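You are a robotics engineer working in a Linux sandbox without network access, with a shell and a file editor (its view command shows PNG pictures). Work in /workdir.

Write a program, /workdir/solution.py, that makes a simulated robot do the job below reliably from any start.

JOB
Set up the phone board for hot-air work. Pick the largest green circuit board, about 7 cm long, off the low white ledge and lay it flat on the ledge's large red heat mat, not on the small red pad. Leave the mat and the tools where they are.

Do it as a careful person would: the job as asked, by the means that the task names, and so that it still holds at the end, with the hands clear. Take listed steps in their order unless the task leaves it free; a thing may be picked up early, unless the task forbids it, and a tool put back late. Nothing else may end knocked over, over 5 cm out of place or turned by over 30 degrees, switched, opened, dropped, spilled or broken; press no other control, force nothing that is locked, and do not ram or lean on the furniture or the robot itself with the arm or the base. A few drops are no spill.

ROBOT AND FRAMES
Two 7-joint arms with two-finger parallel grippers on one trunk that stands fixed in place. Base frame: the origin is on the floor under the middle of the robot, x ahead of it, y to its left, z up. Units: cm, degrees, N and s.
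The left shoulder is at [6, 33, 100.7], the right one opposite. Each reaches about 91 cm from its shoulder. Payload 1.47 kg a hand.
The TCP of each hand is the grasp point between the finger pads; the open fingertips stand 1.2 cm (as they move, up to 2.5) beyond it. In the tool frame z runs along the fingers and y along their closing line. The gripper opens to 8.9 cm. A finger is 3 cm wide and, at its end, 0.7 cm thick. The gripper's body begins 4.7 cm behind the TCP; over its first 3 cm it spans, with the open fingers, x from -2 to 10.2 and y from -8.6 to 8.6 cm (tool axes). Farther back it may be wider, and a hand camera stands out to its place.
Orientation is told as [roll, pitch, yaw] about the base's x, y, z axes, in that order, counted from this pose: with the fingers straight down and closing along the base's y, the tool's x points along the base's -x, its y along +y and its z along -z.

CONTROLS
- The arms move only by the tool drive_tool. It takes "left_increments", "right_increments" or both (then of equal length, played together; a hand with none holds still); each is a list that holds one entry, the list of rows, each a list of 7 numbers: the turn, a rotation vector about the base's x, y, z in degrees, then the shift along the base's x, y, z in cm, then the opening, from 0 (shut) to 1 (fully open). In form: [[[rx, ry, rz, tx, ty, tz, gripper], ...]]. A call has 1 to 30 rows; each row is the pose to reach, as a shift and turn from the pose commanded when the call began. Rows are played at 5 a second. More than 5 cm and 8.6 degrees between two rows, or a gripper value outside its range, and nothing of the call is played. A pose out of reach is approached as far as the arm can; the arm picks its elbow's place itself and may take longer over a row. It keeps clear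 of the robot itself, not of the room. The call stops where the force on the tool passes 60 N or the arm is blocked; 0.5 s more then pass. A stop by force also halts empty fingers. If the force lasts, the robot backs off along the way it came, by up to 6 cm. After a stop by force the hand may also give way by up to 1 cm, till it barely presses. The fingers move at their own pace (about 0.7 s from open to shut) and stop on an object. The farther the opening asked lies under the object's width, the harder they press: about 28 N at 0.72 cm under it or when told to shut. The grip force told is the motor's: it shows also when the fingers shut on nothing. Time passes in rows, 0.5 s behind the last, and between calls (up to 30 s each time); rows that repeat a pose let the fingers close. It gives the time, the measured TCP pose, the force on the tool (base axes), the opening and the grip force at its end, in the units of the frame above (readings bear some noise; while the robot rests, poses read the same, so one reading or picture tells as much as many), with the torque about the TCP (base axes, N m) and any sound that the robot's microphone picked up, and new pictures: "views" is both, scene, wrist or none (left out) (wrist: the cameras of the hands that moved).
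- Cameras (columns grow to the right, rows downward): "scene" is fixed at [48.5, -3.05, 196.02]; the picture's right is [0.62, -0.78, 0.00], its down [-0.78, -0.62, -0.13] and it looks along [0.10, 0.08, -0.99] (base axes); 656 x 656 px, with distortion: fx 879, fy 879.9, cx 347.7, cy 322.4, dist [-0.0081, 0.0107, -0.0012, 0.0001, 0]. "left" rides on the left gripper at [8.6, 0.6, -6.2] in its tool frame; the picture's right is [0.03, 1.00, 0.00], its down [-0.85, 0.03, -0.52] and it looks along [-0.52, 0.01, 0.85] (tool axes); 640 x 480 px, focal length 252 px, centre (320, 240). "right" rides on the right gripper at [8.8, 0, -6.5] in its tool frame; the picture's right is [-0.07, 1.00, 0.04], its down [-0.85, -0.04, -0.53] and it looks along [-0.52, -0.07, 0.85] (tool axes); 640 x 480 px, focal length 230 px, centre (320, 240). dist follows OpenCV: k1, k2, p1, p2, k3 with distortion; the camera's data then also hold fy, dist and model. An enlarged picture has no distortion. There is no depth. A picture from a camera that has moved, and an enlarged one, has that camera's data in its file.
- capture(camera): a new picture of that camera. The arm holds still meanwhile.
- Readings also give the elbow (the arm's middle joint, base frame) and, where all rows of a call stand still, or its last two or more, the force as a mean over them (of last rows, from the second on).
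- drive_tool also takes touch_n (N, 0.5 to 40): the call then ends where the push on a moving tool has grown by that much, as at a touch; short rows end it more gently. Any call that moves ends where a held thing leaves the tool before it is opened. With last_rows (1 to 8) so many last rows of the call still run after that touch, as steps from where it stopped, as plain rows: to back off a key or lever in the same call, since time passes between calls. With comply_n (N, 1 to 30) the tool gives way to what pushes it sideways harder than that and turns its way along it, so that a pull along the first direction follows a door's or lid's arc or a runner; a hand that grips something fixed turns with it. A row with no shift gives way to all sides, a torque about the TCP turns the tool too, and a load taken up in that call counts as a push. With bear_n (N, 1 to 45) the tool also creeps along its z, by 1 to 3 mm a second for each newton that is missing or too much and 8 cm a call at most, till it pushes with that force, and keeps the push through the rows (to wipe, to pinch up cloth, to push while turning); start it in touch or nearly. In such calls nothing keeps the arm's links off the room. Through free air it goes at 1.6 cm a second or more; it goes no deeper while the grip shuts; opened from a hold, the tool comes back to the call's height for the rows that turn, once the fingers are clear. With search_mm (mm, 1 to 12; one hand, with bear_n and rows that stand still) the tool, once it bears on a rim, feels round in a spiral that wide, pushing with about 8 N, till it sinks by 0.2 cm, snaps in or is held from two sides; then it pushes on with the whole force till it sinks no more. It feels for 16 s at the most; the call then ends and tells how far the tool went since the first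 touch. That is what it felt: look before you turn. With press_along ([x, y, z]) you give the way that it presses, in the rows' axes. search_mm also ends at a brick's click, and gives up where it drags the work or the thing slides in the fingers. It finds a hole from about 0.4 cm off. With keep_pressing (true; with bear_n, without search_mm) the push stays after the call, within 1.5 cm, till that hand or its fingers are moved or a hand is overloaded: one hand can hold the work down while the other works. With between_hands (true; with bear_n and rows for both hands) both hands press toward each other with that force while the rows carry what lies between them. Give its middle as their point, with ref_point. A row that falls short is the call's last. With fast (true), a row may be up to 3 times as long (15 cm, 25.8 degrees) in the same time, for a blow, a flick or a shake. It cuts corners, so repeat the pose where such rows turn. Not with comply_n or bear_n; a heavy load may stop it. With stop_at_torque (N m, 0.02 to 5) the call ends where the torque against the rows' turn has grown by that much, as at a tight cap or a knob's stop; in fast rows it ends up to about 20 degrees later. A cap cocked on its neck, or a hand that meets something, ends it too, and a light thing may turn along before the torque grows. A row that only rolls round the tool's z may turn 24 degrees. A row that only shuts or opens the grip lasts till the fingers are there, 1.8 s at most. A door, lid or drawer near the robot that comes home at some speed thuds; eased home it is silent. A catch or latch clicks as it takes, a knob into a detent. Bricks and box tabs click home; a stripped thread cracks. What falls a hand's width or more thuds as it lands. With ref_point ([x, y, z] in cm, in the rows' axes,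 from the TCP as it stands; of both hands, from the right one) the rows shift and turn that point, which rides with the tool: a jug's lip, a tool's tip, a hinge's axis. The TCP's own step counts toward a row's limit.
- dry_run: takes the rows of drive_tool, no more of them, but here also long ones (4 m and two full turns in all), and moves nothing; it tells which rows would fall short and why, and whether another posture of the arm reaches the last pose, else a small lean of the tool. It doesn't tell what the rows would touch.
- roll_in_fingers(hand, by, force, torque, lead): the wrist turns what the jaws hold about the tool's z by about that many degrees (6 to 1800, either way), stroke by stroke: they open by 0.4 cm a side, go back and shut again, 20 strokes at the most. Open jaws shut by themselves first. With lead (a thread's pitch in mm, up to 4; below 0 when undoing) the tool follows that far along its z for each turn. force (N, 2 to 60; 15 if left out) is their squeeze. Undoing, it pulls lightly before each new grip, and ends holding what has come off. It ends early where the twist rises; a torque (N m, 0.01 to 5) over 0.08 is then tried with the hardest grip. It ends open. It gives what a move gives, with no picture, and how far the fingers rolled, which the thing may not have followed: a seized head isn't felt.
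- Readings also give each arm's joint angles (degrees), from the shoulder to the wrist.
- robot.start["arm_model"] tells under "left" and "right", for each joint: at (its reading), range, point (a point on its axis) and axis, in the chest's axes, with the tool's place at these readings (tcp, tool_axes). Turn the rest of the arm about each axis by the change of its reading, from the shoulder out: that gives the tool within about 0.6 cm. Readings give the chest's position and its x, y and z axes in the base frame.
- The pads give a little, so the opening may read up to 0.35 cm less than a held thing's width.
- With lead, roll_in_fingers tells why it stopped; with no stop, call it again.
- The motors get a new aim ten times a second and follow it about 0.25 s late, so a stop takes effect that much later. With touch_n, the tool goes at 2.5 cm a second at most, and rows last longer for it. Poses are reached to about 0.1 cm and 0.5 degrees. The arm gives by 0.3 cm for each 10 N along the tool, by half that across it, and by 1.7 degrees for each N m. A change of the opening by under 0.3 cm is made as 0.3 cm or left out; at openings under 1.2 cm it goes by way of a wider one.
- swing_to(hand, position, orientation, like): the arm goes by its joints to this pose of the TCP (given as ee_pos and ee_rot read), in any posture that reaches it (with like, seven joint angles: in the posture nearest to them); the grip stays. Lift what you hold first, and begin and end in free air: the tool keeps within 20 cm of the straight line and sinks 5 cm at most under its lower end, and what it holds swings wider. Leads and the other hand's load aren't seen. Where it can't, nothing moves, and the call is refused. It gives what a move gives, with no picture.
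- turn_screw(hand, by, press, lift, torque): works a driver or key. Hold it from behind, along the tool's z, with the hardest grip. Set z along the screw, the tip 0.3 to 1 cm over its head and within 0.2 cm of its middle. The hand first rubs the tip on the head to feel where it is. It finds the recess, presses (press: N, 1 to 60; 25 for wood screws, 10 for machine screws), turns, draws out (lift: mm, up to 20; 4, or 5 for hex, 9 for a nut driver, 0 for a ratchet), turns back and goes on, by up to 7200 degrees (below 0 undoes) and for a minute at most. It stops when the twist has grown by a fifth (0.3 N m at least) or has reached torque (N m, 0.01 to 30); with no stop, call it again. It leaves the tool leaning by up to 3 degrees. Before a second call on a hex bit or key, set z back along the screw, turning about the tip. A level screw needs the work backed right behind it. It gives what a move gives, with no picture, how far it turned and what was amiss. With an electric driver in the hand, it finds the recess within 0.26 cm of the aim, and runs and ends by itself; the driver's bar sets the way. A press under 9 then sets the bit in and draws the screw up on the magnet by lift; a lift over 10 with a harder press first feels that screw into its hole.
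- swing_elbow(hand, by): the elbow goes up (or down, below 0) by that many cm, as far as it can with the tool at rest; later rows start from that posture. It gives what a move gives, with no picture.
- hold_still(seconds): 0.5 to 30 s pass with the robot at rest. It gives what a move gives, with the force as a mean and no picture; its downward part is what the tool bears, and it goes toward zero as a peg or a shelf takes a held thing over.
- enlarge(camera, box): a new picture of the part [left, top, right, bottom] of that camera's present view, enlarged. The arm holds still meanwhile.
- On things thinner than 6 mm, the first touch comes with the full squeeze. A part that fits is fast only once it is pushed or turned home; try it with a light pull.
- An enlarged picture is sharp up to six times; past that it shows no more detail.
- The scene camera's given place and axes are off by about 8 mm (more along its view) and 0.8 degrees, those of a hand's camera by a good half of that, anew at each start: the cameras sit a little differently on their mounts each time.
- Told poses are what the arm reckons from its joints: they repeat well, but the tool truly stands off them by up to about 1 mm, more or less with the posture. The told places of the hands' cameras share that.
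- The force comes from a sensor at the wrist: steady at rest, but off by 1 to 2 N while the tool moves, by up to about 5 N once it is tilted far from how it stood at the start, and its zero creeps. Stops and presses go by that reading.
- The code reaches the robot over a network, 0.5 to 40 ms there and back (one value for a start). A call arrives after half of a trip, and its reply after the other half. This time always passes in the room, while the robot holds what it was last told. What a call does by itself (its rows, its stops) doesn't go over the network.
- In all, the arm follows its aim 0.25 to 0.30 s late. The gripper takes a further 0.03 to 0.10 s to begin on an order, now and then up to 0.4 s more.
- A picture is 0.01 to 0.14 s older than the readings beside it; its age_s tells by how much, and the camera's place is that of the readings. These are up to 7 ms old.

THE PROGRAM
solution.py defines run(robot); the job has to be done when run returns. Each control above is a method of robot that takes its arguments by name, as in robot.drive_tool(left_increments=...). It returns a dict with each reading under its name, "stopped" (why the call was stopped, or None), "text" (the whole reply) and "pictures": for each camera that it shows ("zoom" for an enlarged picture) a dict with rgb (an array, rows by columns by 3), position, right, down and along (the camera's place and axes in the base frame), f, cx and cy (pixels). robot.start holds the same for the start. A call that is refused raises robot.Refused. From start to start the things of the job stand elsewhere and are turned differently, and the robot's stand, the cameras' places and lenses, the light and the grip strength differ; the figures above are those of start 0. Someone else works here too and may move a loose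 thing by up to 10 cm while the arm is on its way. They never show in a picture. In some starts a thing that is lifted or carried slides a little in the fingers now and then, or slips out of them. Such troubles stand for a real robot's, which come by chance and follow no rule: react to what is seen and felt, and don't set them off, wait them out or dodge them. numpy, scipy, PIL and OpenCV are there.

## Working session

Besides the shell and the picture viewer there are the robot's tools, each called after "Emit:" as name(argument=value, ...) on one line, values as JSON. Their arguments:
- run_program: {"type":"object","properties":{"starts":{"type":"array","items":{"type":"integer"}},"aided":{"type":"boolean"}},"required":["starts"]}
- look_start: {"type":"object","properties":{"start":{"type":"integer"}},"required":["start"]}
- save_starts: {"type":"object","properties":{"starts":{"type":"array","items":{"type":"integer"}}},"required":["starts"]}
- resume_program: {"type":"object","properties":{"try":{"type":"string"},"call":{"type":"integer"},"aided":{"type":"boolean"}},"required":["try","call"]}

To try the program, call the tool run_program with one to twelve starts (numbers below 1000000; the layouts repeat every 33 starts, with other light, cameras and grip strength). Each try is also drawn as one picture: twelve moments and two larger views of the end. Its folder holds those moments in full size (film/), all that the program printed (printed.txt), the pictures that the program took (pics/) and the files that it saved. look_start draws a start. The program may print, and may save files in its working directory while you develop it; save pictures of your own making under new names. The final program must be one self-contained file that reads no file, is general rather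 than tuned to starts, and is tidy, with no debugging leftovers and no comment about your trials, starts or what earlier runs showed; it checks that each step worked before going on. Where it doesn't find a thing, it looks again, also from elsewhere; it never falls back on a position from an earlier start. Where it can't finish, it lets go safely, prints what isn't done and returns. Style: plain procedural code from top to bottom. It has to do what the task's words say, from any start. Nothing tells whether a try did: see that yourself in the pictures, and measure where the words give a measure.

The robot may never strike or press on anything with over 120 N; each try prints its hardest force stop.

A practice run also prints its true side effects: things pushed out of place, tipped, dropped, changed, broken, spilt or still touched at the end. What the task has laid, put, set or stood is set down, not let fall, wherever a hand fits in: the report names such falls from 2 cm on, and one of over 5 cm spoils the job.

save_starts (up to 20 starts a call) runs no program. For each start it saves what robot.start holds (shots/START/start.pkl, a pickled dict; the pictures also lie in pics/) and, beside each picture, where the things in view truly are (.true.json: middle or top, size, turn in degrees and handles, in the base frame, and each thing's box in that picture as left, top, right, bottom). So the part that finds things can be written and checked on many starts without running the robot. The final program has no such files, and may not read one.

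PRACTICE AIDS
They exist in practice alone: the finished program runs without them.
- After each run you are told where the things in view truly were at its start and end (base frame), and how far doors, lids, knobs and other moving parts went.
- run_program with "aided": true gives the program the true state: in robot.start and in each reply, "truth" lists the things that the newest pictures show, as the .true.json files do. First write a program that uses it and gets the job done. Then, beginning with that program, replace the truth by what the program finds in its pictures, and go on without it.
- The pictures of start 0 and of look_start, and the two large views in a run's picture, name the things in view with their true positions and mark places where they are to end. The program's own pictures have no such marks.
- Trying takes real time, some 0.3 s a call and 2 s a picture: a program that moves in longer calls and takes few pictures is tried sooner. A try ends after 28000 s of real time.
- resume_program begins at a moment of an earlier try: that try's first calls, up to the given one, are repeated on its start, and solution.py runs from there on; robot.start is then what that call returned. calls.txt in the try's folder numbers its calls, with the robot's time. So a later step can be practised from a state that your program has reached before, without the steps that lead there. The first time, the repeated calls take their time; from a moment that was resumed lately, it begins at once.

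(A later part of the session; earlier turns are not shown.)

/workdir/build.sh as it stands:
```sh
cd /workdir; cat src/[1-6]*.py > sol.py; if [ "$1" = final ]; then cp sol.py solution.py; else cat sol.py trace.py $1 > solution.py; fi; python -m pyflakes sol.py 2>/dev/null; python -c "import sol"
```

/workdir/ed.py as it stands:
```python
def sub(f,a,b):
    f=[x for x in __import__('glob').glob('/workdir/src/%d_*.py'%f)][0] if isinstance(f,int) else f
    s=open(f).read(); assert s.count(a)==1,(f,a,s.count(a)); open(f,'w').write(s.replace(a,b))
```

```bash
cd /workdir && cat src/3*.py src/4*.py
```

```text
# ---------------------------------------------------------------- pictures

def project(picture, points):
    """Pixels of base frame points; what lies behind the camera falls outside."""
    ray = points - picture["position"]
    depth = np.maximum(ray @ picture["along"], 1e-3)
    x = np.clip(ray @ picture["right"] / depth, -3, 3)
    y = np.clip(ray @ picture["down"] / depth, -3, 3)
    k1, k2, p1, p2, k3 = picture.get("dist", np.zeros(5))
    r = np.minimum(x * x + y * y, 1.0)
    gain = 1 + r * (k1 + r * (k2 + r * k3))
    column = x * gain + 2 * p1 * x * y + p2 * (r + 2 * x * x)
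    row = y * gain + p1 * (r + 2 * y * y) + 2 * p2 * x * y
    return np.stack([picture["f"] * column + picture["cx"] - 0.5,
                     picture.get("fy", picture["f"]) * row + picture["cy"] - 0.5], -1)


def sample(image, pixels):
    return cv2.remap(image.astype(np.float32), pixels.astype(np.float32), None, cv2.INTER_LINEAR)


def shot_of(job, hand, picture):
    """A hand camera's picture, with how that hand stood and what of it was in the way."""
    place, axes = tool_pose(job, hand)
    boxes = hand_boxes(job.read[hand + "_gripper_width"])
    if holds(job, hand):
        boxes.append(((-6.0, 3.0), (-2.6, 2.6), (0.0, 2.0)))
    solids = [place + box_points(*box, 2.0) @ axes.T for box in boxes]
    return dict(picture, hand=hand, tcp=place, axes=axes, solids=solids)


def scene_shot(job, picture):
    """The fixed camera's picture, with the arms that were in the way."""
    solids = []
    for hand in HANDS:
        place, axes = tool_pose(job, hand)
        joints = np.array([to_base(job, shoulder(job, hand)), job.read[hand + "_elbow"],
                           place - WRIST_BACK * axes[:, 2], place])
        corners = joints[:, None] + box_points(*[(-7, 7)] * 3, 14)
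        solids += [np.vstack(link) for link in zip(corners, corners[1:])]
    return dict(picture, solids=solids)


def take_shot(job, hand):
    return shot_of(job, hand, job.robot.capture(camera=hand)["pictures"][hand])


def camera_offset(shots):
    """How far a hand camera truly sits from its told place, from where it sees its fingers."""
    y, z = FULL_OPEN / 2, tip_beyond(FULL_OPEN)
    edges = [((1.6, y + 0.68, z - 0.6), (1.6, y + 0.68, z - 2.2), (0, 1, 0)),
             ((1.1, y, z - 0.15), (-1.1, y, z - 0.15), (0, -1, 0)),
             ((-1.5, y, z - 0.6), (-1.5, y, z - 3.0), (0, -1, 0)),
             ((1.5, y + 0.15, z - 0.08), (1.5, y + 0.55, z - 0.08), (0.7, 0, 0.7))]
    outside, inside = (np.vstack([(np.linspace(p, q, 8) + off * np.array(normal)) * [1, side, 1]
                                  for p, q, normal in edges for side in (1, -1)])
                       for off in (0.08, -0.08))
    offset = np.zeros(3)
    for step, count in ((0.1, 14), (0.02, 5)):
        trials = offset + step * (np.indices((2 * count + 1,) * 3).reshape(3, -1).T - count)
        contrast = 0
        for shot in shots:
            light = np.log(cv2.GaussianBlur(shot["rgb"].max(2).astype(np.float32), (0, 0), 0.7) + 60)
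            for sign, points in ((1, outside), (-1, inside)):
                points = shot["tcp"] + (points - trials[:, None]) @ shot["axes"].T
                contrast = contrast + sign * sample(light, project(shot, points)).mean(1)
        offset = trials[np.argmax(contrast)]
    return offset


def box_points(x, y, z, spacing):
    """A lattice of points through the box with these extents."""
    lines = [np.linspace(low, high, int(np.ceil(abs(high - low) / spacing)) + 1) for low, high in (x, y, z)]
    return np.stack(np.meshgrid(*lines), -1).reshape(-1, 3)


def hand_boxes(opening):
    """The gripper as boxes in tool axes: its body, then each side's finger and links."""
    y, z = opening / 2, tip_beyond(opening)
    half = [((-1.6, 1.6), (y, y + 0.7), (z - 4.2, z)),
            ((-0.9, 0.9), (y, y + 1.6), (z - 4.7, z - 1.0)),
            ((-1.4, 1.4), (y, y + 2.4), (z - 5.6, z - 4.2)),
            ((-1.4, 1.4), (2.0, y + 3.5), (z - 6.6, z - 5.6)),
            ((-1.0, 1.0), (2.0, 5.7 + 0.7 * y), (-8.5, z - 6.6))]
    boxes = [((-2.4, 2.4), (-5.3, 5.3), (-8.0, -4.7))]
    return boxes + [(xs, (side * ys[0], side * ys[1]), zs) for xs, ys, zs in half for side in (1, -1)]


def unhidden(shot):
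    """The part of a picture that the robot leaves open."""
    clear = np.ones(shot["rgb"].shape[:2], np.uint8)
    for solid in shot["solids"]:
        cv2.fillConvexPoly(clear, cv2.convexHull(np.round(project(shot, solid)).astype(np.int32)), 0)
    return cv2.erode(clear, np.ones((7, 7), np.uint8))


def top_view(job, shot, points):
    """The colours that a picture shows at a grid of ledge points, and where it shows any."""
    if "hand" in shot:
        shot = dict(shot, position=shot["position"] + shot["axes"] @ job.offset[shot["hand"]])
    pixels = project(shot, to_base(job, points))
    return sample(shot["rgb"], pixels), sample(unhidden(shot), pixels) > 0.99


def grid(a, b, height=0.0):
    return np.stack(np.broadcast_arrays(a[:, None], b[None, :], height), -1)


def pale(colour, seen):
    """Where a top view is white, whatever the light's strength and cast."""
    least, most = colour.min(-1), colour.max(-1)
    plain = seen & (least > 0.68 * most)
    if not plain.any():
        return plain
    return plain & (least > 0.55 * np.percentile(least[plain], 90))


# ---------------------------------------------------------------- the ledge

def fit_front_edge(job, shots, turns, shift, cell):
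    """Set the ledge's frame on the line where the white top begins, seen from the robot."""
    reach = shift + 14 + 32 * np.sin(np.radians(turns.max()))
    wide = 34 + (shift + 14) * np.sin(np.radians(turns.max())) * 2
    points = grid(np.arange(-reach, reach, cell), np.arange(-wide, wide, 0.5))
    views = [top_view(job, shot, points) for shot in shots]
    weight = sum(seen for _, seen in views).ravel()
    white = sum(pale(*view) for view in views).ravel()
    flat = to_base(job, points).reshape(-1, 3)
    distance = np.linalg.norm(job.origin[:2])
    lines = distance + np.arange(-shift, shift, cell)
    bins = distance + np.arange(-shift - 14, shift + 14, cell)
    beyond = bins[:-1] + cell / 2 - lines[:, None]
    edge = np.sign(beyond) * cell * ((abs(beyond) < 4 * cell) / (4 * cell) + (abs(beyond) < 12) / 12)
    best = (-1.0, 0.0, 0.0)
    for turn in job.turn + turns:
        a, b = (flat @ about_z(turn))[:, :2].T
        near = abs(b) < 32
        share = np.histogram(a, bins, weights=white * near)[0] / (np.histogram(a, bins, weights=weight * near)[0] + 60)
        score = edge @ share
        best = max(best, (score.max(), turn, lines[score.argmax()]))
    job.turn = best[1]
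    job.origin = about_z(job.turn) @ [best[2], 0, job.origin[2]]


def fit_height(job, pairs):
    """Set the ledge's frame at the height where pictures from two places agree."""
    def mismatch(height):
        points = grid(np.arange(2, 12, CELL), ALONG, height)
        errors = []
        for pair in pairs:
            (one, seen_one), (two, seen_two) = (top_view(job, shot, points) for shot in pair)
            both = seen_one & seen_two & (pale(one, seen_one) | pale(two, seen_two))
            errors += [abs(np.log((one[both] + 20) / (two[both] + 20))).sum(-1), [3.0]]
        return np.concatenate(errors).mean()

    for reach, step in ((6.0, 0.6), (0.6, 0.1)):
        job.origin[2] += min(np.arange(-reach, reach, step), key=mismatch)


def reddish(colour, seen):
    """Where a top view is strongly red, once the light's cast is taken out."""
    white = pale(colour, seen)
    colour = colour / (np.median(colour[white], axis=0) if white.any() else 200.0)
    return seen & (colour[..., 0] > 1.8 * colour[..., 1:].max(-1) + 0.02)


def darkness(colour, seen, cell):
    """From 0 on bare ground to 1 on dark things. Stains are bright in red, and shadows are wide."""
    light, white, red = colour[..., 0] * seen, pale(colour, seen), reddish(colour, seen)
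    if white.any() and red.any():
        light[red] = np.minimum(light[red] / np.median(light[red]), 1) * np.median(light[white])
    window = np.ones((int(1.5 / cell) | 1, int(12 / cell) | 1))
    ground = cv2.dilate(cv2.GaussianBlur(light, (0, 0), 0.2 / cell), window)
    ground = cv2.erode(np.where(seen, ground, np.float32(255)), window)
    return np.clip((0.8 - light / (ground + 1)) / 0.3, 0, 1) * (seen & ~red)


def disc(radius, cell=CELL):
    return cv2.getStructuringElement(cv2.MORPH_ELLIPSE, (2 * round(radius / cell) + 1,) * 2)


def closed(mask, radius):
    return cv2.morphologyEx(np.uint8(mask), cv2.MORPH_CLOSE, disc(radius)) > 0


def patches(mask, least):
    """The connected parts of a mask from this size on, the largest first."""
    labels, _ = ndimage.label(mask)
    sizes = np.bincount(labels.ravel())[1:] * CELL ** mask.ndim
    return [labels == k + 1 for k in np.argsort(-sizes) if sizes[k] >= least]


def fit_bounds(job, shots):
    """Find the ledge's two ends, the bench's edge over it, and what juts out from the bench."""
    def share(test, points, axis=()):
        views = [top_view(job, shot, points) for shot in shots]
        return sum(test(*view) for view in views).sum(axis) / (sum(seen for _, seen in views).sum(axis) + 0.01)

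    ground = share(lambda *view: pale(*view) | reddish(*view), grid(np.arange(1, 14, CELL), ALONG), 0)
    runs = patches(ndimage.binary_closing(ground > 0.6, np.ones(round(9 / CELL))), 30)
    if not runs:
        raise GiveUp("the ledge isn't in sight")
    job.ends = ALONG[runs[0]][[0, -1]]

    along = np.arange(*job.ends, CELL)
    deep = np.arange(10, 24, 0.1)
    white = share(pale, grid(deep, along, np.mean(BENCH_LIP)), 1)
    job.bench = deep[np.argmax(ndimage.gaussian_filter1d(white, 7, order=2))]

    deep = job.bench - np.arange(-1.75, 4.5, CELL)
    dark = share(lambda *view: view[1] & ~pale(*view) & ~reddish(*view), grid(deep, ALONG, JUT_HEIGHT - 0.5))
    dark = ndimage.uniform_filter(dark, (5, 13)) > 0.5
    jut = ndimage.grey_closing(np.cumprod(dark, 0).sum(0) * CELL - 1.75, round(5 / CELL))
    jut = ndimage.grey_opening(jut, round(7 / CELL))
    job.brow = job.bench - ndimage.maximum_filter1d(np.maximum(jut, 0), round(2 / CELL))


def ledge_view(job, shot, points):
    """A top view without what is off the ledge or hidden by the bench."""
    colour, seen = top_view(job, shot, points)
    seen &= (points[..., 0] > 0.2) & (points[..., 1] > job.ends[0] + 0.3) & (points[..., 1] < job.ends[1] - 0.3)
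    eye = to_ledge(job, shot["position"])
    for height in (*BENCH_LIP, JUT_HEIGHT):
        a, b, _ = np.moveaxis(points + (eye - points) * height / eye[2], -1, 0)
        seen &= a + 0.4 < (job.bench if height == BENCH_LIP[0] else np.interp(b, ALONG, job.brow))
    return colour, seen


def under_board(board, margin):
    """The map's cells under the board and round it."""
    local = (grid(DEEP, ALONG) - [*board[:2], 0]) @ about_z(board[3])
    return (abs(local[..., :2]) < BOARD_OUTLINE.max(0) + margin).all(-1)


def mapped(job, shots):
    """The map with what these pictures show entered in it, each cell from the steepest view of it."""
    ground, points = job.ground.copy(), grid(DEEP, ALONG)
    least_slant = np.full(ground.shape, 2.0)
    for shot in shots:
        colour, seen = ledge_view(job, shot, points)
        thing = (darkness(colour, seen, CELL) > 0.6) | (colour[..., 2] > 1.5 * colour[..., 0])
        eye = to_ledge(job, shot["position"])
        slant = np.linalg.norm(points - eye, axis=-1) / eye[2]
        better = seen & (slant < least_slant) & (points[..., 0] < job.bench)
        ground[better] = np.select([thing, reddish(colour, seen)], [THING, RED], WHITE)[better]
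        least_slant[better] = slant[better]
    return ground


def value_at(field, points):
    index = np.round((points[..., :2] - [DEEP[0], ALONG[0]]) / CELL).astype(int)
    return field[np.clip(index[..., 0], 0, len(DEEP) - 1), np.clip(index[..., 1], 0, len(ALONG) - 1)]


def distance_to(mask):
    mask = np.broadcast_to(mask, (len(DEEP), len(ALONG)))
    return np.minimum(cv2.distanceTransform(np.uint8(~mask), cv2.DIST_L2, 5), 1000) * CELL


def read_map(job, by_touch=False, headroom=BENCH_LIP[0]):
    """Tell the mat, the largest red patch, from bare ledge and obstacles, but for those left to the touch."""
    reds = patches(job.ground == RED, 10)
    if not reds or reds[0].sum() * CELL ** 2 < 110:
        raise GiveUp("the large red mat isn't in sight")
    red = np.any(reds, 0)
    things = closed((job.ground == THING) | closed(red, 1.0) & ~red & (job.ground != UNSEEN), 0.5)
    things = np.any([np.zeros_like(red)] + patches(things, 2.5), 0)
    sheet = np.zeros(red.shape, np.uint8)
    cv2.fillConvexPoly(sheet, cv2.convexHull(cv2.findNonZero(np.uint8(reds[0]))), 1)
    job.mat_depth, job.mat_middle = distance_to(sheet == 0), grid(DEEP, ALONG)[sheet > 0].mean(0)
    job.mat_room = distance_to(~closed(reds[0], 0.5) | things)
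    job.bare_room = distance_to(things | red | (job.ground == UNSEEN))
    job.from_things, job.from_red = distance_to(things), distance_to(red)
    deep = DEEP[:, None]
    job.obstacles = [(distance_to(things & np.logical_not(by_touch)), 0, TOOL_HEIGHT),
                     (distance_to(red & ~reds[0]), 0, PAD_HEIGHT),
                     (distance_to(deep > job.bench), headroom, BENCH_LIP[1]),
                     (distance_to((deep > job.brow) & (job.brow < job.bench)), BENCH_LIP[1], JUT_HEIGHT),
                     (distance_to(ALONG > job.ends[1] + 10), -100, 100),
                     (distance_to(deep > job.bench + 2.5), BENCH_LIP[1], GEAR_HEIGHT)]


# ---------------------------------------------------------------- the board

def outline_mask(outline, yaw, cell, reach=5.5):
    """An outline, turned and drawn about the middle of a square of cells."""
    half = round(reach / cell)
    mask = np.zeros((4 * (2 * half + 1),) * 2, np.uint8)
    corners = outline @ about_z(yaw)[:2, :2].T / cell + half
    cv2.fillPoly(mask, [np.round(4 * corners[:, ::-1] + 1.5).astype(np.int32)], 1)
    return cv2.resize(mask.astype(np.float32), None, fx=0.25, fy=0.25, interpolation=cv2.INTER_AREA)


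def relief(board, points):
    """For each point: 0 beside the board, 1 on its margins and 2 on its frames."""
    steps = sum(outline_mask(outline, 0, 0.1) > 0.5 for outline in (BOARD_OUTLINE, FRAMES_OUTLINE))
    local = (points - board[:3]) @ board_axes(board)
    index = np.clip(np.round(local / 0.1).astype(int) + len(steps) // 2, 0, len(steps) - 1)
    return steps[index[..., 0], index[..., 1]]


def match_board(job, shot, deep, along, yaws):
    """Where a dark, finely patterned patch of the board's outline best stands on bare ground."""
    cell = deep[1] - deep[0]
    points = grid(deep, along, 0.2)
    colour, seen = ledge_view(job, shot, points)
    covers_mat = seen & ~reddish(colour, seen) & (value_at(job.mat_depth, points) > 0.7)
    solid = cv2.morphologyEx(np.maximum(darkness(colour, seen, cell), covers_mat), cv2.MORPH_CLOSE, disc(0.3, cell))
    light = np.log(colour[..., 1] + 20)
    pattern = cv2.dilate(cv2.morphologyEx(light, cv2.MORPH_TOPHAT, disc(0.45, cell)), disc(0.6, cell))
    tint = cv2.GaussianBlur(colour, (0, 0), 0.1 / cell) + 20
    grey = np.clip(4 * tint.min(-1) / tint.max(-1) - 1.8, 0, 1)
    like = solid * grey * (0.3 + 0.7 * np.clip(pattern / 0.35, 0, 1))
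    centre = np.array([shot["cx"], shot["cy"]])
    framed = (abs(project(shot, to_base(job, points)) - centre) < centre - 25).all(-1)

    def mean(value, kernel):
        return cv2.filter2D(np.float32(value * seen), -1, kernel / kernel.sum(), borderType=cv2.BORDER_CONSTANT)

    best = (-np.inf, None)
    for yaw in yaws:
        inside = outline_mask(BOARD_OUTLINE, yaw, cell)
        ring = cv2.dilate(inside, disc(0.6, cell)) - inside
        inside += inside - cv2.erode(inside, disc(0.6, cell))
        score = mean(like, inside) / (0.75 * mean(1, inside) + 0.25) - mean(solid, ring) / (mean(1, ring) + 0.05)
        score[~framed] = -1
        i, j = np.unravel_index(score.argmax(), score.shape)
        if score[i, j] > best[0]:
            best = (score[i, j], np.array([deep[i], along[j], 0, wrap(yaw), 0, 0]))
    return best


def board_in(job, shot):
    """How well a picture shows the board's outline, and the board's place if it lies flat."""
    _, board = match_board(job, shot, np.arange(-1, 30, 0.15), np.arange(*job.ends, 0.15), range(0, 360, 12))
    near = np.arange(-8, 8, 0.075)
    return match_board(job, shot, board[0] + near, board[1] + near, board[3] + np.arange(-10.5, 11, 1.5))


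def marks_in(job, shot):
    """The small marks that show on the ledge below the camera: where they seem to be, and how they look."""
    cell, b = 0.035, to_ledge(job, shot["position"])[1]
    points = grid(np.arange(-1, 22, cell), np.arange(b - 16, b + 16, cell), FACE_HEIGHT)
    colour, seen = ledge_view(job, shot, points)
    grey = np.uint8(60 * np.log(colour.mean(-1) / 8 + 1))
    keys, looks = cv2.SIFT_create(contrastThreshold=0.02).detectAndCompute(grey, np.uint8(seen))
    if not keys:
        return np.zeros((0, 3)), np.zeros((0, 128), np.float32)
    return points[0, 0] + cell * np.array([(key.pt[1], key.pt[0], 0) for key in keys]), looks


def learn_face(job, shot, board):
    """Keep the marks on the flat board, to know it again wherever it may come to lie."""
    points, looks = marks_in(job, shot)
    local = (points - board[:3]) @ board_axes(board)
    on_board = (abs(local[:, :2]) < BOARD_OUTLINE.max(0) - 0.25).all(1)
    job.face = local[on_board], looks[on_board]


def face_in(job, shot):
    """The board's place from the marks on its face, with its tilt if many of them show; or None."""
    points, looks = marks_in(job, shot)
    nearest = cv2.BFMatcher().knnMatch(job.face[1], looks, 2) if len(looks) > 1 else []
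    pairs = np.array([(one.queryIdx, one.trainIdx) for one, two in nearest if one.distance < 0.85 * two.distance])
    if len(pairs) < 12:
        return None
    local, points = job.face[0][pairs[:, 0]], points[pairs[:, 1]]
    likeness, agree = cv2.estimateAffinePartial2D(local[:, :2].copy(), points[:, :2].copy(), ransacReprojThreshold=0.5)
    if agree.sum() < 12 or not 0.8 < np.hypot(*likeness[:, 0]) < 1.25:
        return None
    eye = to_ledge(job, shot["position"] + shot["axes"] @ job.offset[shot["hand"]])

    def errors(board):
        rays = board[:3] + local @ board_axes(board).T - eye
        return (eye + rays * (FACE_HEIGHT - eye[2]) / rays[:, 2:] - points)[agree.ravel() > 0, :2].ravel()

    flat = np.array([*likeness[:, 2], 0, np.degrees(np.arctan2(likeness[1, 0], likeness[0, 0])), 0, 0])
    if agree.sum() < 25:
        return flat
    board = optimize.least_squares(errors, flat, loss="cauchy", f_scale=0.05, x_scale=[1, 1, 1, 20, 20, 20]).x
    return board if propped(board) else levelled(board)
```

```bash
cd /workdir && cat src/5*.py
```

```text
# ---------------------------------------------------------------- choosing stances

def ledge_spots(job):
    return grid(np.arange(3, job.bench - 2, 1.0), np.arange(*job.ends, 1.0)).reshape(-1, 3)


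def board_points(spots, yaw):
    """Points all over a board that lies at each of these spots."""
    x, y = BOARD_OUTLINE.max(0)
    return spots[..., None, :] + box_points((-x, x), (-y, y), (0, 0), 1.0) @ about_z(yaw).T


def leeway(job, hand, spots, angles, opening, limit=1.5):
    """What a hand at each spot has to spare in reach, wrist turn and room, up to a limit."""
    spare = spare_reach(job, hand, spots, angles)
    twist = abs(wrap(angles[0] + angles[2] - bearing(job, hand, spots[:, 0], spots[:, 1])))
    least = np.min([(spare - 2.2) / 3, np.maximum((44 - spare) / 8, 0.1), (130 - twist) / 30], 0)
    least = np.minimum(least, np.minimum(limit, (115 - abs(angles[0])) / 15))
    parts = [box_points(*box, 1.2) for box in hand_boxes(opening)] + [box_points(*box, 4.0) for box in UPPER_HAND]
    possible = least > 0
    points = spots[possible, None] + (np.vstack(parts) - CORNER) @ hand_axes(*angles).T
    for distance, low, high in job.obstacles:
        gap = np.maximum(np.maximum(low - SKIM - points[..., 2], points[..., 2] - high), 0)
        least[possible] = np.minimum(least[possible], np.hypot(value_at(distance, points), gap).min(-1) - 0.5)
    return least


def handiest(job, place):
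    """The hands, the one that has this place at the easier distance first."""
    return sorted(HANDS, key=lambda hand: abs(np.linalg.norm(place[:2] - shoulder(job, hand)[:2]) - 58))


def best_of(spots, angles, spare, merit):
    """The best of the spots with something to spare, as a list of at most one (score, stance)."""
    score = np.where(spare > 0, spare + merit, -np.inf)
    return [(score.max(), np.array([*spots[score.argmax()], *angles]))] if (spare > 0).any() else []


def ranked(options):
    return [option[1] for option in sorted(options, key=lambda option: -option[0])[:12]]


def look_stances(job, hand, eye, leans=(20, 10, 30, 40), back=0):
    """Stances with the hand's camera so far back from this place and facing it, as nearly as the arm allows."""
    eyes = eye + np.arange(0, 0.5, 0.03)[:, None] * (shoulder(job, hand) - eye) * [1, 1, 0]
    options = []
    for lean in leans:
        for heading in range(-75, 76, 15):
            angles = (heading, lean, 0)
            spots = eyes - back * about_z(heading)[:, 0] - hand_axes(*angles) @ ([8.7, 0.0, -6.3] - CORNER)
            merit = -0.5 * np.linalg.norm(eyes - eye, axis=1) - 0.01 * abs(heading) - 0.02 * abs(lean - leans[0])
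            options += best_of(spots, angles, leeway(job, hand, spots, angles, FULL_OPEN), merit)
    return ranked(options)


def pinch_leeway(job, hand, spots, angles, opening, limit):
    """The leeway for a pinch at each spot and for the hover before it."""
    hovers = spots + drawn_back(np.array([0, 0, 0, *angles]))[:3]
    return leeway(job, hand, hovers, angles, STRADDLE, leeway(job, hand, spots, angles, opening, limit))


def pinch_stances(job, hand, board, opening):
    """Stances with the pads on either side of the shield frames."""
    shifts = np.array([0, -0.4, 0.4, -0.8])
    spots = board[:3] + (SHIELDS + shifts[:, None] * [1, 0, 0]) @ board_axes(board).T
    options = []
    for heading in (0, 180):
        for lean in (25, 30, 35, 40):
            angles = hand_angles(board_axes(board) @ hand_axes(heading, lean, 0))
            spare = pinch_leeway(job, hand, spots, angles, opening, 0.6)
            options += best_of(spots, angles, spare, -0.3 * abs(shifts) - 0.02 * abs(lean - 30))
    return ranked(options)


def laying_stances(job, hand, pinch, board):
    """Stances that lay the board well inside the mat or, from the far hand, where the near one gets it."""
    places = ledge_spots(job)
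    options = []
    for heading in range(-90, 91, 10):
        angles = (heading, pinch[4], 0)
        spots = places + about_z(heading - pinch[3]) @ [*(pinch[:2] - board[:2]), 0]
        if hand == job.near_hand:
            room = value_at(job.mat_room, board_points(places, heading)).min(-1) - 0.8
            spare = np.minimum(np.minimum(room, value_at(job.mat_depth, places) - MAT_MARGIN), 1.0)
            merit = -0.25 * np.linalg.norm(places - job.mat_middle, axis=1)
        else:
            room = value_at(job.bare_room, board_points(places, heading)).min(-1) - 1.0
            spare = pinch_leeway(job, job.near_hand, spots, (heading, 30, 0), STRADDLE, np.minimum(room, 1.8)) - 0.3
            merit = -0.02 * np.linalg.norm(spots - pinch[:3], axis=1)
        spare = pinch_leeway(job, hand, spots, angles, STRADDLE, spare)
        options += best_of(spots, angles, spare, merit - 0.002 * abs(heading - pinch[3]) - 0.003 * abs(heading))
    return ranked(options)


def taken_along(board, start, goal):
    """Where the level board will lie once the hand has taken it from one stance to another."""
    turn = goal[3] - start[3]
    return np.array([*(goal[:2] + about_z(turn)[:2, :2] @ (board - start)[:2]), 0, board[3] + turn, 0, 0])


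def carrying_way(job, start, goal):
    """The held board's way: over the ledge throughout, and only as high as the tools demand."""
    ends = [stance * [1, 1, 0, 1, 1, 1] for stance in (start, goal)]
    lane = [np.array([LANE, *end[1:]]) for end in ends if np.linalg.norm(goal[:2] - start[:2]) > 8]
    way = [ends[0], *lane, ends[1]]
    by_tool = [value_at(job.from_things, np.linspace(*leg, 50)).min() < 5.5 for leg in zip(way, way[1:])]
    return [raised(stance, SKIM + (TOOL_HEIGHT if before or after else PAD_HEIGHT))
            for stance, before, after in zip(way, [False] + by_tool, by_tool + [False])]


def slide_shift(job, board):
    """A short shift that pushes nothing and takes the board to where it can be pinched, or None."""
    middle, shifts = np.array([*board[:2], 0]), box_points((-12, 4.5), (-4.5, 4.5), (0, 0), 0.75)
    swept = board_points(middle + np.linspace(0, shifts, 12), board[3])
    steps_up = [red for red in patches(job.ground == RED, 10) if red[under_board(board, 0)].mean() < 0.1]
    pushed = value_at(np.any([job.from_things == 0] + steps_up, 0) & ~under_board(board, 0.4), swept).mean((0, 2))
    room = value_at(distance_to((job.from_things == 0) | (job.ground == UNSEEN)), swept[-1]).min(-1) - 0.3
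    spots = middle + shifts + about_z(board[3]) @ SHIELDS
    spare = np.max([pinch_leeway(job, hand, spots, (wrap(board[3] + half), 30, 0), LANDING, np.minimum(room, 1.2))
                    for hand in HANDS for half in (0, 180)], 0)
    level = value_at(np.maximum(job.mat_room, job.bare_room), swept[-1]).min(-1) > 0.6
    length = np.linalg.norm(shifts, axis=1)
    options = best_of(shifts, (), spare * (length > 1) * (pushed < 0.015), 0.3 * level - 0.2 * length - 40 * pushed)
    return options[0][1] if options else None


def purchase(job, board, edges, shift):
    """How surely a finger's edge takes the board along from each place, or 0 where it mustn't bear.

    On the board's top it may skid; behind a step it can't. Off the middle it turns the board.
    """
    ahead = shift / np.linalg.norm(shift)
    scattered = edges + box_points((-0.25, 0.25), (-0.25, 0.25), (0, 0), 0.5)[:, None, None]
    first, later = relief(board, scattered), relief(board, scattered + ahead)
    on_top, hooks = first.max(-1) > 0, later.max(-1) > first.max(-1)
    met = np.where(hooks[..., None], later, first)
    aside = np.average((scattered - board[:3]) @ about_z(90) @ ahead, -1, met == met.max(-1, keepdims=True))
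    from_things = value_at(job.from_things, edges).min(-1)
    bare = (from_things > 1.0) & (value_at(job.from_red, edges).min(-1) > 1.0) & (not propped(board))
    supported = (edges[..., 0].min(-1) > 0.5) & (edges[..., 1].min(-1) > job.ends[0])
    grip = np.where(hooks, 7.0, 6.0 - 0.5 * np.linalg.norm(edges.mean(1) - board[:3], axis=1))
    merit = (grip - 0.7 * abs(aside)).mean(0) + 0.8 * np.minimum(from_things, 2.0)
    return merit * (supported & (on_top | hooks & bare).all(0))


def slide_stances(job, hand, board, shift):
    """Stances with the shut fingers' low edge on the board. Rolled flat, they reach in under the bench."""
    places = board[:3] + box_points((-4.4, 4.4), (-3.2, 3.2), (0.2, 0.2), 0.4) @ board_axes(board).T
    choices = [(heading, lean, 0) for heading in range(-60, 61, 20) for lean in (35, 45, 55)]
    choices += [(side * heading, lean, side * 90) for side in (1, -1) for heading in (-15, 5, 25) for lean in (40, 50)]
    options = []
    for angles in choices:
        tips = (box_points((-1.5, 1.5), (-0.7, 0.7), [tip_beyond(SHUT)] * 2, 0.3) - CORNER) @ hand_axes(*angles).T
        edge = tips[tips[:, 2] < tips[:, 2].min() + 0.01]
        spots = places - edge.mean(0)
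        merit = purchase(job, board, spots[:, None] + edge, shift)
        spare = leeway(job, hand, spots, angles, SHUT, 1.2 * (merit > 0))
        spare = leeway(job, hand, spots + shift, angles, SHUT, spare)
        merit -= abs(np.subtract(angles, (0, 45, 0))).sum() / 400
        options += best_of(spots - [0, 0, 0.5], angles, 0.6 * spare, merit)
    return ranked(options)
```

```bash
cd /workdir && cat src/6*.py; cat exp18.py; cat trace.py
```

```text
# ---------------------------------------------------------------- looking

def make_room(job, hand, places):
    """Take the other hand out of this arm's way to these places."""
    idle = OTHER[hand]
    swept = np.vstack([np.linspace(shoulder(job, hand)[:2], place[:2], 20) for place in places])
    now = stance_now(job, idle)
    if np.linalg.norm(swept - now[:2], axis=1).min() > 30 and now[2] > TRAVEL:
        return
    options = []
    for heading in range(-80, 81, 10):
        spots = shoulder(job, idle) * [1, 1, 0] + np.outer([44, 50, 56, 62], about_z(heading)[:, 0]) + [0, 0, 20]
        apart = np.linalg.norm(swept - spots[:, None, :2], axis=-1).min(1)
        merit = 0.3 * np.minimum(apart, 36) - 0.02 * np.linalg.norm(spots - now[:3], axis=1)
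        options += best_of(spots, (heading, 10, 0), leeway(job, idle, spots, (heading, 10, 0), FULL_OPEN), merit)
    go_to_first(job, idle, ranked(options))


def go_to_first(job, hand, stances):
    """Take an empty hand to the first of these stances that it gets to; gives whether there was one."""
    return any(can_follow(job, hand, free_way(job, hand, stance)) and travel(job, hand, stance, FULL_OPEN)
               for stance in stances)


def spot_board(job, shots):
    """The board as these pictures show it, or None; the map is brought up to date round it."""
    board = face_in(job, shots[-1]) if job.face else None
    if board is None:
        score, board = max((board_in(job, shot) for shot in shots), key=lambda found: found[0])
        if score < (0.33 if board[0] > job.bench else 0.45):
            return None
    job.ground = np.where(under_board(board, 1.0), job.ground, mapped(job, shots))
    read_map(job)
    return board


def survey(job, height):
    """Measure and map the ledge from two places with each hand; gives the board if it shows."""
    job.turn, job.origin = 0.0, np.array(LEDGE_GUESS)
    fit_front_edge(job, job.overview, np.arange(-70.0, 71, 2), 30, 0.5)
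    pairs = []
    for hand in HANDS:
        pair = []
        for b in (12, 29):
            eye = np.array([8, SIDE[hand] * b, height])
            make_room(job, hand, [eye])
            go_to_first(job, hand, look_stances(job, hand, eye))
            pair.append(take_shot(job, hand))
        job.overview += pair
        job.offset[hand] = camera_offset([shot for shot in job.overview if shot.get("hand") == hand])
        pairs.append(pair)
    shots = pairs[0] + pairs[1]
    fit_height(job, pairs)
    fit_front_edge(job, shots, np.arange(-6, 6.1, 0.25), 5, 0.2)
    fit_bounds(job, shots)
    job.ground = np.full((len(DEEP), len(ALONG)), UNSEEN)
    job.ground = mapped(job, shots)
    read_map(job)
    job.near_hand = min(HANDS, key=lambda hand: np.linalg.norm(job.mat_middle - shoulder(job, hand)))
    board = spot_board(job, shots)
    if board is not None:
        job.ground[under_board(board, 1.0) & (job.ground == THING)] = WHITE
        read_map(job)
    return board


def search(job, near):
    """Look for the board from above and, lower down, under the bench; nearest to this b first."""
    for b in [near] + sorted(np.linspace(job.ends[0] + 10, job.ends[1] - 14, 4), key=lambda b: abs(b - near)):
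        for a, height, *slant in ((7, 24), (17, 17, (55, 45, 35), 21)):
            eye = np.array([a, min(b, job.ends[1] - 10), height])
            hand = handiest(job, eye)[0]
            make_room(job, hand, [eye])
            go_to_first(job, hand, look_stances(job, hand, eye, *slant))
            board = spot_board(job, [take_shot(job, hand)])
            if board is not None:
                return board
    raise GiveUp("the board isn't to be seen on the ledge")


def lies_on_mat(job, board, room=0.2):
    """Whether the board is flat, well inside the mat's edges and this far from any tool."""
    points = board_points(board[:3], board[3])
    return (not propped(board) and value_at(job.mat_depth, board[:3]) > MAT_MARGIN - 0.3
            and value_at(job.mat_depth, points).min() > 0 and value_at(job.from_things, points).min() > room)


# ---------------------------------------------------------------- handling the board

def touch_down(job, hand):
    """Lower the hand till it touches; gives whether it did."""
    stance = stance_now(job, hand)
    return bool(move(job, hand, [raised(stance, -min(stance[2] + 1.2, 5))], step=0.2, touch_n=3))


def come_down(job, hand, stance):
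    """Bring the fingers in from their hover and down to a touch; gives whether nothing was in the way."""
    return not move(job, hand, [raised(stance, SKIM)], step=0.5, touch_n=5) and touch_down(job, hand)


def draw_back(job, hand):
    stance = stance_now(job, hand)
    move(job, hand, [raised(stance, SKIM), drawn_back(stance)], step=0.7)


def let_go(job, hand):
    """Set down what the hand holds and open it. A second touch frees a board that clings to a pad."""
    held, width = holds(job, hand), job.read[hand + "_gripper_width"]
    if held:
        touch_down(job, hand)
    drive(job, hand, [[0] * 6 + [STRADDLE if held else max(LANDING, width + 0.3)]] * 4)
    if held:
        touch_down(job, hand)
    draw_back(job, hand)


def look_back(job, hand):
    """The board as the hand that has just left it sees it; if it still hangs on a finger, it is set down first."""
    for _ in range(4):
        board = spot_board(job, [take_shot(job, hand)])
        if board is None or board[2] < TOOL_HEIGHT + 0.3:
            return board
        touch_down(job, hand)
        let_go(job, hand)
    raise GiveUp("the board clings to the fingers")


def pinch(job, hand):
    """Bear on the board, so that the pads can't ride over its frames, and close in steps; gives whether it is held."""
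    width = job.opening[hand]
    for _ in range(4):
        steps = np.linspace(width, SQUEEZE, int((width - SQUEEZE) / 0.32) + 1)
        rows = [[0] * 6 + [opening] for opening in [width] * 3 + list(np.repeat(steps, 2)) + [SQUEEZE] * 4]
        if not drive(job, hand, rows, bear_n=15, press_along=[0, 0, -1]):
            break
        width = np.clip(job.read[hand + "_gripper_width"] - 0.32, SQUEEZE, STRADDLE)
    return holds(job, hand)


def carry(job, hand, way):
    """Lift the held board and take it through these stances; gives whether it is still held at their end."""
    lift = stance_now(job, hand)
    lift[2] = way[0][2]
    return all(not move(job, hand, part, step) and holds(job, hand) for part, step in (([lift], 0.5), (way, 2.5)))


def first_way(job, hand, start, board):
    """The best way to lay the board from this stance that the arm can follow, or None."""
    ways = (carrying_way(job, start, goal) for goal in laying_stances(job, hand, start, board))
    return next((way for way in ways if can_follow(job, hand, [start, *way, raised(way[-1], -way[-1][2])])), None)


def pick_and_lay(job, hand, stance, opening, board):
    """From a hover over the board: pinch it, carry it, look at the place again and set it down."""
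    level = moved_with(stance, board, levelled(board))
    way = first_way(job, hand, level, board)
    if way is None:
        return
    job.opening[hand] = opening
    if come_down(job, hand, stance) and pinch(job, hand) and carry(job, hand, way) and hand == job.near_hand:
        job.ground = mapped(job, [take_shot(job, hand)])
        read_map(job)
        board = taken_along(board, level, way[-1])
        way = not lies_on_mat(job, board, 0.8) and first_way(job, hand, way[-1], board)
        if way:
            carry(job, hand, way)
    let_go(job, hand)


def slide(job, hand, stance, shift, board):
    """From a hover: feel in as far as the bench lets the fingers, bear on the board and draw it along."""
    move(job, hand, [raised(stance, SKIM)], step=0.3, touch_n=3)
    if touch_down(job, hand) and (stance_now(job, hand)[2] < stance[2] + 1.2 or propped(board)):
        for part in [shift / 2] * 2:
            shifts = np.linspace(0, about_z(job.turn) @ part, min(int(np.linalg.norm(part) / 0.3) + 2, 27))
            rows = [[0, 0, 0, *step, job.opening[hand]] for step in [shifts[0]] * 2 + list(shifts)]
            if drive(job, hand, rows, bear_n=4, press_along=[0, 0, -1]):
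                break
    draw_back(job, hand)


def hover_at(job, hand, stances, opening, places):
    """Hover before the first of these stances that the arm gets to; gives that stance, or None."""
    if stances:
        make_room(job, hand, places + stances[:1])
    for stance in stances:
        way = free_way(job, hand, drawn_back(stance)) + [stance]
        if can_follow(job, hand, way) and travel(job, hand, drawn_back(stance), opening):
            return stance
    return None


def hover_to_pinch(job, board, opening, first_hand):
    """Bring a hand over the board to pinch it; gives the hand, its stance and no shift, or None."""
    for hand in (first_hand, OTHER[first_hand]):
        stances = pinch_stances(job, hand, board, opening)
        goals = laying_stances(job, hand, stances[0], board) if stances else []
        stance = hover_at(job, hand, stances, STRADDLE, goals[:1]) if goals else None
        if stance is not None:
            return hand, stance, None
    return None


def hover_to_slide(job, board, by_touch):
    """Bring a hand over the board to slide it; gives the hand, its stance and the shift, or None."""
    shift = slide_shift(job, board)
    read_map(job, by_touch, FELT_HEADROOM)
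    for hand in handiest(job, board) if shift is not None else ():
        stance = hover_at(job, hand, slide_stances(job, hand, board, shift), SHUT, [])
        if stance is not None:
            return hand, stance, shift
    return None


# ---------------------------------------------------------------- the job

def get_bearings(job):
    """Turn both hands' cameras to the ledge and survey it, from higher up if need be; gives the board if it shows."""
    pictures = job.robot.start["pictures"]
    job.overview = [scene_shot(job, pictures["scene"])] + [shot_of(job, hand, pictures[hand]) for hand in HANDS]
    for hand in HANDS:
        ready_hand(job, hand)
    try:
        return survey(job, 26)
    except GiveUp:
        job.overview.append(scene_shot(job, job.robot.capture(camera="scene")["pictures"]["scene"]))
        return survey(job, 36)


def lay_board_on_mat(job, board):
    """Look, act and look again, until the board is seen on the mat with the hand clear of it."""
    misses, last_b = 0, 0.0
    for _ in range(40):
        if board is None:
            board = search(job, last_b)
        last_b = board[1]
        if lies_on_mat(job, board):
            eye = np.array([LANE, min(last_b, job.ends[1] - 10), 28])
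            go_to_first(job, job.near_hand, look_stances(job, job.near_hand, eye))
            board = spot_board(job, [take_shot(job, job.near_hand)])
            if board is not None and lies_on_mat(job, board):
                return
            continue

        by_touch = under_board(board, 3.0 if propped(board) or misses > 1 else 0.4)
        read_map(job, by_touch)
        opening = STRADDLE if misses % 5 == 3 else LANDING
        first_hand = handiest(job, board)[0] if misses > 1 else job.near_hand
        plan = misses % 5 < 4 and hover_to_pinch(job, board, opening, first_hand)
        plan = plan or hover_to_slide(job, board, by_touch)
        read_map(job)
        if plan is None:
            if misses >= 8:
                raise GiveUp("neither hand gets at the board where it lies")
            board, misses = None, misses + 1
            continue
        hand, stance, shift = plan
        shot = take_shot(job, hand)
        aimed_at, board = board, spot_board(job, [shot])
        if board is None and shift is not None:
            board = aimed_at
        if board is None or (abs(wrap(board - aimed_at)) > [0.6, 0.6, 1.0, 7, 9, 9]).any():
            continue

        if shift is None:
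            if not job.face:
                learn_face(job, shot, board)
            pick_and_lay(job, hand, moved_with(stance, aimed_at, board), opening, board)
        else:
            slide(job, hand, stance, shift, board)
        board, last_b = look_back(job, hand), stance_now(job, hand)[1]
        moved = board is None or np.linalg.norm((board - aimed_at)[:2]) > 1.5
        misses = 0 if moved else misses + 1
    raise GiveUp("the board kept slipping from the fingers")


def run(robot):
    job = SimpleNamespace(robot=robot, read=dict(robot.start), turn=0.0, origin=np.array(LEDGE_GUESS),
                          offset={hand: np.zeros(3) for hand in HANDS}, opening=dict.fromkeys(HANDS, FULL_OPEN),
                          obstacles=[], face=None)
    try:
        lay_board_on_mat(job, get_bearings(job))
        print("The board lies flat on the large red mat.")
    except (GiveUp, robot.Refused) as reason:
        print("Not done: the board isn't laid on the mat, because %s." % reason)
        for hand in HANDS:
            if to_ledge(job, tool_pose(job, hand)[0])[2] < TRAVEL:
                let_go(job, hand)

def _truth(job,hand):
    for c in (hand,'scene'):
        r=job.robot.capture(camera=c); o=[t for t in r.get('truth',[]) if t['name']=='donor board']
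        if o: return np.array([*to_ledge(job,o[0]['centre']),o[0]['yaw']-job.turn]).round(2)
def _st(job,hand,tag):
    print(tag,stance_now(job,hand).round(2).tolist()[:4],'w',job.read[hand+'_gripper_width'],'f',job.read[hand+'_grasp_force'],'F',job.read[hand+'_force'],(job.read['stopped'] or '')[:60])
def _resume(job,run):
    D=_pk.load(open('/workdir/runs/%s/data.pkl'%run,'rb'))['job']; rd=dict(D['read']); rd.update(job.robot.start)
    vars(job).update(D); job.read=rd
    for h in HANDS: job.opening[h]=rd[h+'_gripper_width']
def get_bearings(job):
    _resume(job,open('/workdir/which').read().strip())
    h=min(HANDS,key=lambda h:stance_now(job,h)[2]); return search(job,stance_now(job,h)[1])


import pickle as _pk, time as _tm
_L=[]; _S=[]
def _f(x):
    if isinstance(x,np.ndarray): return str(np.round(x,1).tolist()) if x.size<8 else 'arr'
    if isinstance(x,(float,np.floating)): return '%.2f'%x
    if isinstance(x,tuple): return '('+' '.join(map(_f,x))+')'
    if isinstance(x,list): return '[%d]'%len(x)+(_f(x[-1]) if x else '')
    if isinstance(x,(dict,SimpleNamespace)): return ''
    return str(x)[:70]
def _w(n):
    f=globals()[n]
    def g(*a,**k):
        t=_tm.process_time(); r=f(*a,**k); job=a[0]; ex=''
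        globals()['_J']=job
        if n=='take_shot': _S.append(r); return r
        if n in ('can_follow','travel') and r or n in ('lies_on_mat','propped') and not r: return r
        if n=='board_in' and not hasattr(job,'near_hand'): return r
        if n=='drive':
            if not r and 'bear_n' not in k and job.read[a[1]+'_force'][2]<4: return r
            ex='w %.2f/%.2f f %.1f at %s F %s'%(job.opening[a[1]],job.read[a[1]+'_gripper_width'],job.read[a[1]+'_grasp_force'],np.round(stance_now(job,a[1])[:3],2).tolist(),np.round(job.read[a[1]+'_force'])); a=a[:2]; r0=r and r[r.find('(')+11:][:28]
        if n=='carry': ex='f %.1f'%job.read[a[1]+'_grasp_force']
        if n=='travel': ex='elbow %s'%np.round(to_ledge(job,job.read[a[1]+'_elbow']))
        if n=='board_in': ex='shot %d'%(len(_S)-1)
        if n=='survey': ex='z %.2f turn %.1f ends %s bench %.1f'%(job.origin[2],job.turn,job.ends,job.bench)
        _L.append('%5.1f %s %s -> %s %s'%(job.read['time'],n,' '.join(map(_f,a[1:])),_f(r0 if n=='drive' else r),ex)); return r
    globals()[n]=g
for _n in 'take_shot can_follow drive travel board_in survey search lies_on_mat pinch carry hover_to_pinch hover_to_slide face_in'.split(): _w(_n)
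_run=run
def run(robot):
    try: _run(robot)
    finally:
        open('log.txt','w').write('\n'.join(_L)+'\n')
        d={k:v for k,v in vars(_J).items() if k!='robot'}
        _pk.dump(dict(job=d,shots=_S),open('data.pkl','wb'))
```

```bash
cd /workdir && cat ed.py && python - <<'E'
from ed import sub
sub(6,'''        if board is None and shift is not None:
            board = aimed_at
''','''        if shift is not None and (board is None or stance[5] and np.linalg.norm((board - aimed_at)[:2]) < 2.5):
            board = aimed_at  # the fingers hide it, or the rolled hand's camera is too low to place it well
''')
E
echo 036_start106 > which; sh build.sh exp18.py; cat runs/042*/log.txt | head -50
```

```text
def sub(f,a,b):
    f=[x for x in __import__('glob').glob('/workdir/src/%d_*.py'%f)][0] if isinstance(f,int) else f
    s=open(f).read(); assert s.count(a)==1,(f,a,s.count(a)); open(f,'w').write(s.replace(a,b))
 54.0 board_in  -> (0.34 [3.4, -0.7, 0.0, 10.5, 0.0, 0.0]) shot 0
 57.2 board_in  -> (0.29 [18.5, -31.8, 0.0, -73.5, 0.0, 0.0]) shot 1
 60.5 board_in  -> (0.24 [7.3, 1.8, 0.0, 37.5, 0.0, 0.0]) shot 2
 63.7 board_in  -> (0.37 [19.3, -30.1, 0.0, -169.5, 0.0, 0.0]) shot 3
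 63.7 search -29.81 -> [19.3, -30.1, 0.0, -169.5, 0.0, 0.0] 
 63.7 hover_to_pinch [19.3, -30.1, 0.0, -169.5, 0.0, 0.0] 4.00 left -> None 
 70.3 hover_to_slide [19.3, -30.1, 0.0, -169.5, 0.0, 0.0] arr -> (left [17.2, -27.5, 0.3, -5.0, 50.0, -90.0] [-9.8, 0.0, 0.0]) 
 70.3 board_in  -> (0.45 [18.9, -31.7, 0.0, -163.5, 0.0, 0.0]) shot 4
 70.3 hover_to_pinch [18.9, -31.7, 0.0, -163.5, 0.0, 0.0] 4.00 left -> None 
 74.0 hover_to_slide [18.9, -31.7, 0.0, -163.5, 0.0, 0.0] arr -> (left [17.0, -28.9, 0.3, -5.0, 50.0, -90.0] [-9.8, 1.5, 0.0]) 
 74.0 board_in  -> (0.49 [19.4, -30.9, 0.0, -172.5, 0.0, 0.0]) shot 5
 74.0 hover_to_pinch [19.4, -30.9, 0.0, -172.5, 0.0, 0.0] 4.00 left -> None 
 77.7 hover_to_slide [19.4, -30.9, 0.0, -172.5, 0.0, 0.0] arr -> (left [17.0, -29.0, 0.3, -5.0, 50.0, -90.0] [-9.8, 0.8, 0.0]) 
 77.7 board_in  -> (0.46 [18.8, -31.2, 0.0, -160.5, 0.0, 0.0]) shot 6
 77.7 hover_to_pinch [18.8, -31.2, 0.0, -160.5, 0.0, 0.0] 4.00 left -> None 
 81.3 hover_to_slide [18.8, -31.2, 0.0, -160.5, 0.0, 0.0] arr -> (left [17.2, -28.4, 0.3, -5.0, 50.0, -90.0] [-9.8, 1.5, 0.0]) 
 81.3 board_in  -> (0.45 [19.3, -31.0, 0.0, -177.0, 0.0, 0.0]) shot 7
 81.3 hover_to_pinch [19.3, -31.0, 0.0, -177.0, 0.0, 0.0] 4.00 left -> None 
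 85.1 hover_to_slide [19.3, -31.0, 0.0, -177.0, 0.0, 0.0] arr -> (left [17.0, -28.5, 0.3, -5.0, 50.0, -90.0] [-9.8, 0.0, 0.0]) 
 85.1 board_in  -> (0.49 [19.3, -31.0, 0.0, -177.0, 0.0, 0.0]) shot 8
 90.6 drive left -> : the force on the tool chan w 0.00/0.00 f 21.0 at [16.95, -28.49, 0.44] F [-0.  0.  1.]
 95.2 drive left -> None w 0.00/0.00 f 21.0 at [12.13, -28.48, 0.44] F [1. 2. 5.]
 99.7 drive left -> None w 0.00/0.00 f 21.5 at [7.14, -28.47, 0.43] F [-1.  1.  3.]
101.9 board_in  -> (0.25 [18.6, -32.2, 0.0, -168.0, 0.0, 0.0]) shot 9
108.5 board_in  -> (0.25 [3.3, 0.0, 0.0, 12.0, 0.0, 0.0]) shot 10
111.8 board_in  -> (0.37 [19.4, -30.2, 0.0, -169.5, 0.0, 0.0]) shot 11
111.8 search -28.22 -> [19.4, -30.2, 0.0, -169.5, 0.0, 0.0] 
111.8 hover_to_pinch [19.4, -30.2, 0.0, -169.5, 0.0, 0.0] 4.00 left -> None 
118.4 hover_to_slide [19.4, -30.2, 0.0, -169.5, 0.0, 0.0] arr -> (left [17.3, -27.6, 0.3, -5.0, 50.0, -90.0] [-10.5, 0.0, 0.0]) 
118.4 board_in  -> (0.43 [19.2, -31.5, 0.0, 0.0, 0.0, 0.0]) shot 12
118.4 hover_to_pinch [19.2, -31.5, 0.0, 0.0, 0.0, 0.0] 4.00 left -> None 
123.7 hover_to_slide [19.2, -31.5, 0.0, 0.0, 0.0, 0.0] arr -> (left [17.0, -30.9, 0.3, -5.0, 50.0, -90.0] [-8.2, 0.8, 0.0]) 
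123.7 board_in  -> (0.45 [18.8, -30.0, 0.0, -156.0, 0.0, 0.0]) shot 13
123.7 hover_to_pinch [18.8, -30.0, 0.0, -156.0, 0.0, 0.0] 4.00 left -> None 
129.3 hover_to_slide [18.8, -30.0, 0.0, -156.0, 0.0, 0.0] arr -> (left [17.3, -27.8, 0.3, -5.0, 50.0, -90.0] [-9.8, 0.0, 0.0]) 
129.3 board_in  -> (0.46 [18.9, -31.6, 0.0, -160.5, 0.0, 0.0]) shot 14
129.3 hover_to_pinch [18.9, -31.6, 0.0, -160.5, 0.0, 0.0] 4.00 left -> None 
132.9 hover_to_slide [18.9, -31.6, 0.0, -160.5, 0.0, 0.0] arr -> (left [16.8, -28.5, 0.3, -5.0, 50.0, -90.0] [-9.8, 1.5, 0.0]) 
132.9 board_in  -> (0.48 [19.3, -31.0, 0.0, -177.0, 0.0, 0.0]) shot 15
132.9 hover_to_pinch [19.3, -31.0, 0.0, -177.0, 0.0, 0.0] 4.00 left -> None 
136.7 hover_to_slide [19.3, -31.0, 0.0, -177.0, 0.0, 0.0] arr -> (left [17.0, -28.5, 0.3, -5.0, 50.0, -90.0] [-9.8, 0.0, 0.0]) 
136.7 board_in  -> (0.46 [19.3, -31.1, 0.0, -177.0, 0.0, 0.0]) shot 16
142.3 drive left -> : the force on the tool chan w 0.00/0.00 f 21.4 at [16.97, -28.56, 0.43] F [-0.  0.  1.]
146.8 drive left -> None w 0.00/0.00 f 21.0 at [12.09, -28.52, 0.4] F [0. 1. 3.]
151.4 drive left -> None w 0.00/0.00 f 21.5 at [7.32, -28.48, 0.43] F [2. 2. 5.]
153.6 board_in  -> (0.26 [18.6, -32.2, 0.0, -166.5, 0.0, 0.0]) shot 17
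160.2 board_in  -> (0.24 [3.8, -0.2, 0.0, 22.5, 0.0, 0.0]) shot 18
163.5 board_in  -> (0.33 [19.3, -30.2, 0.0, -169.5, 0.0, 0.0]) shot 19
163.5 search -28.27 -> [19.3, -30.2, 0.0, -169.5, 0.0, 0.0] 
163.5 hover_to_pinch [19.3, -30.2, 0.0, -169.5, 0.0, 0.0] 4.00 left -> None 
```

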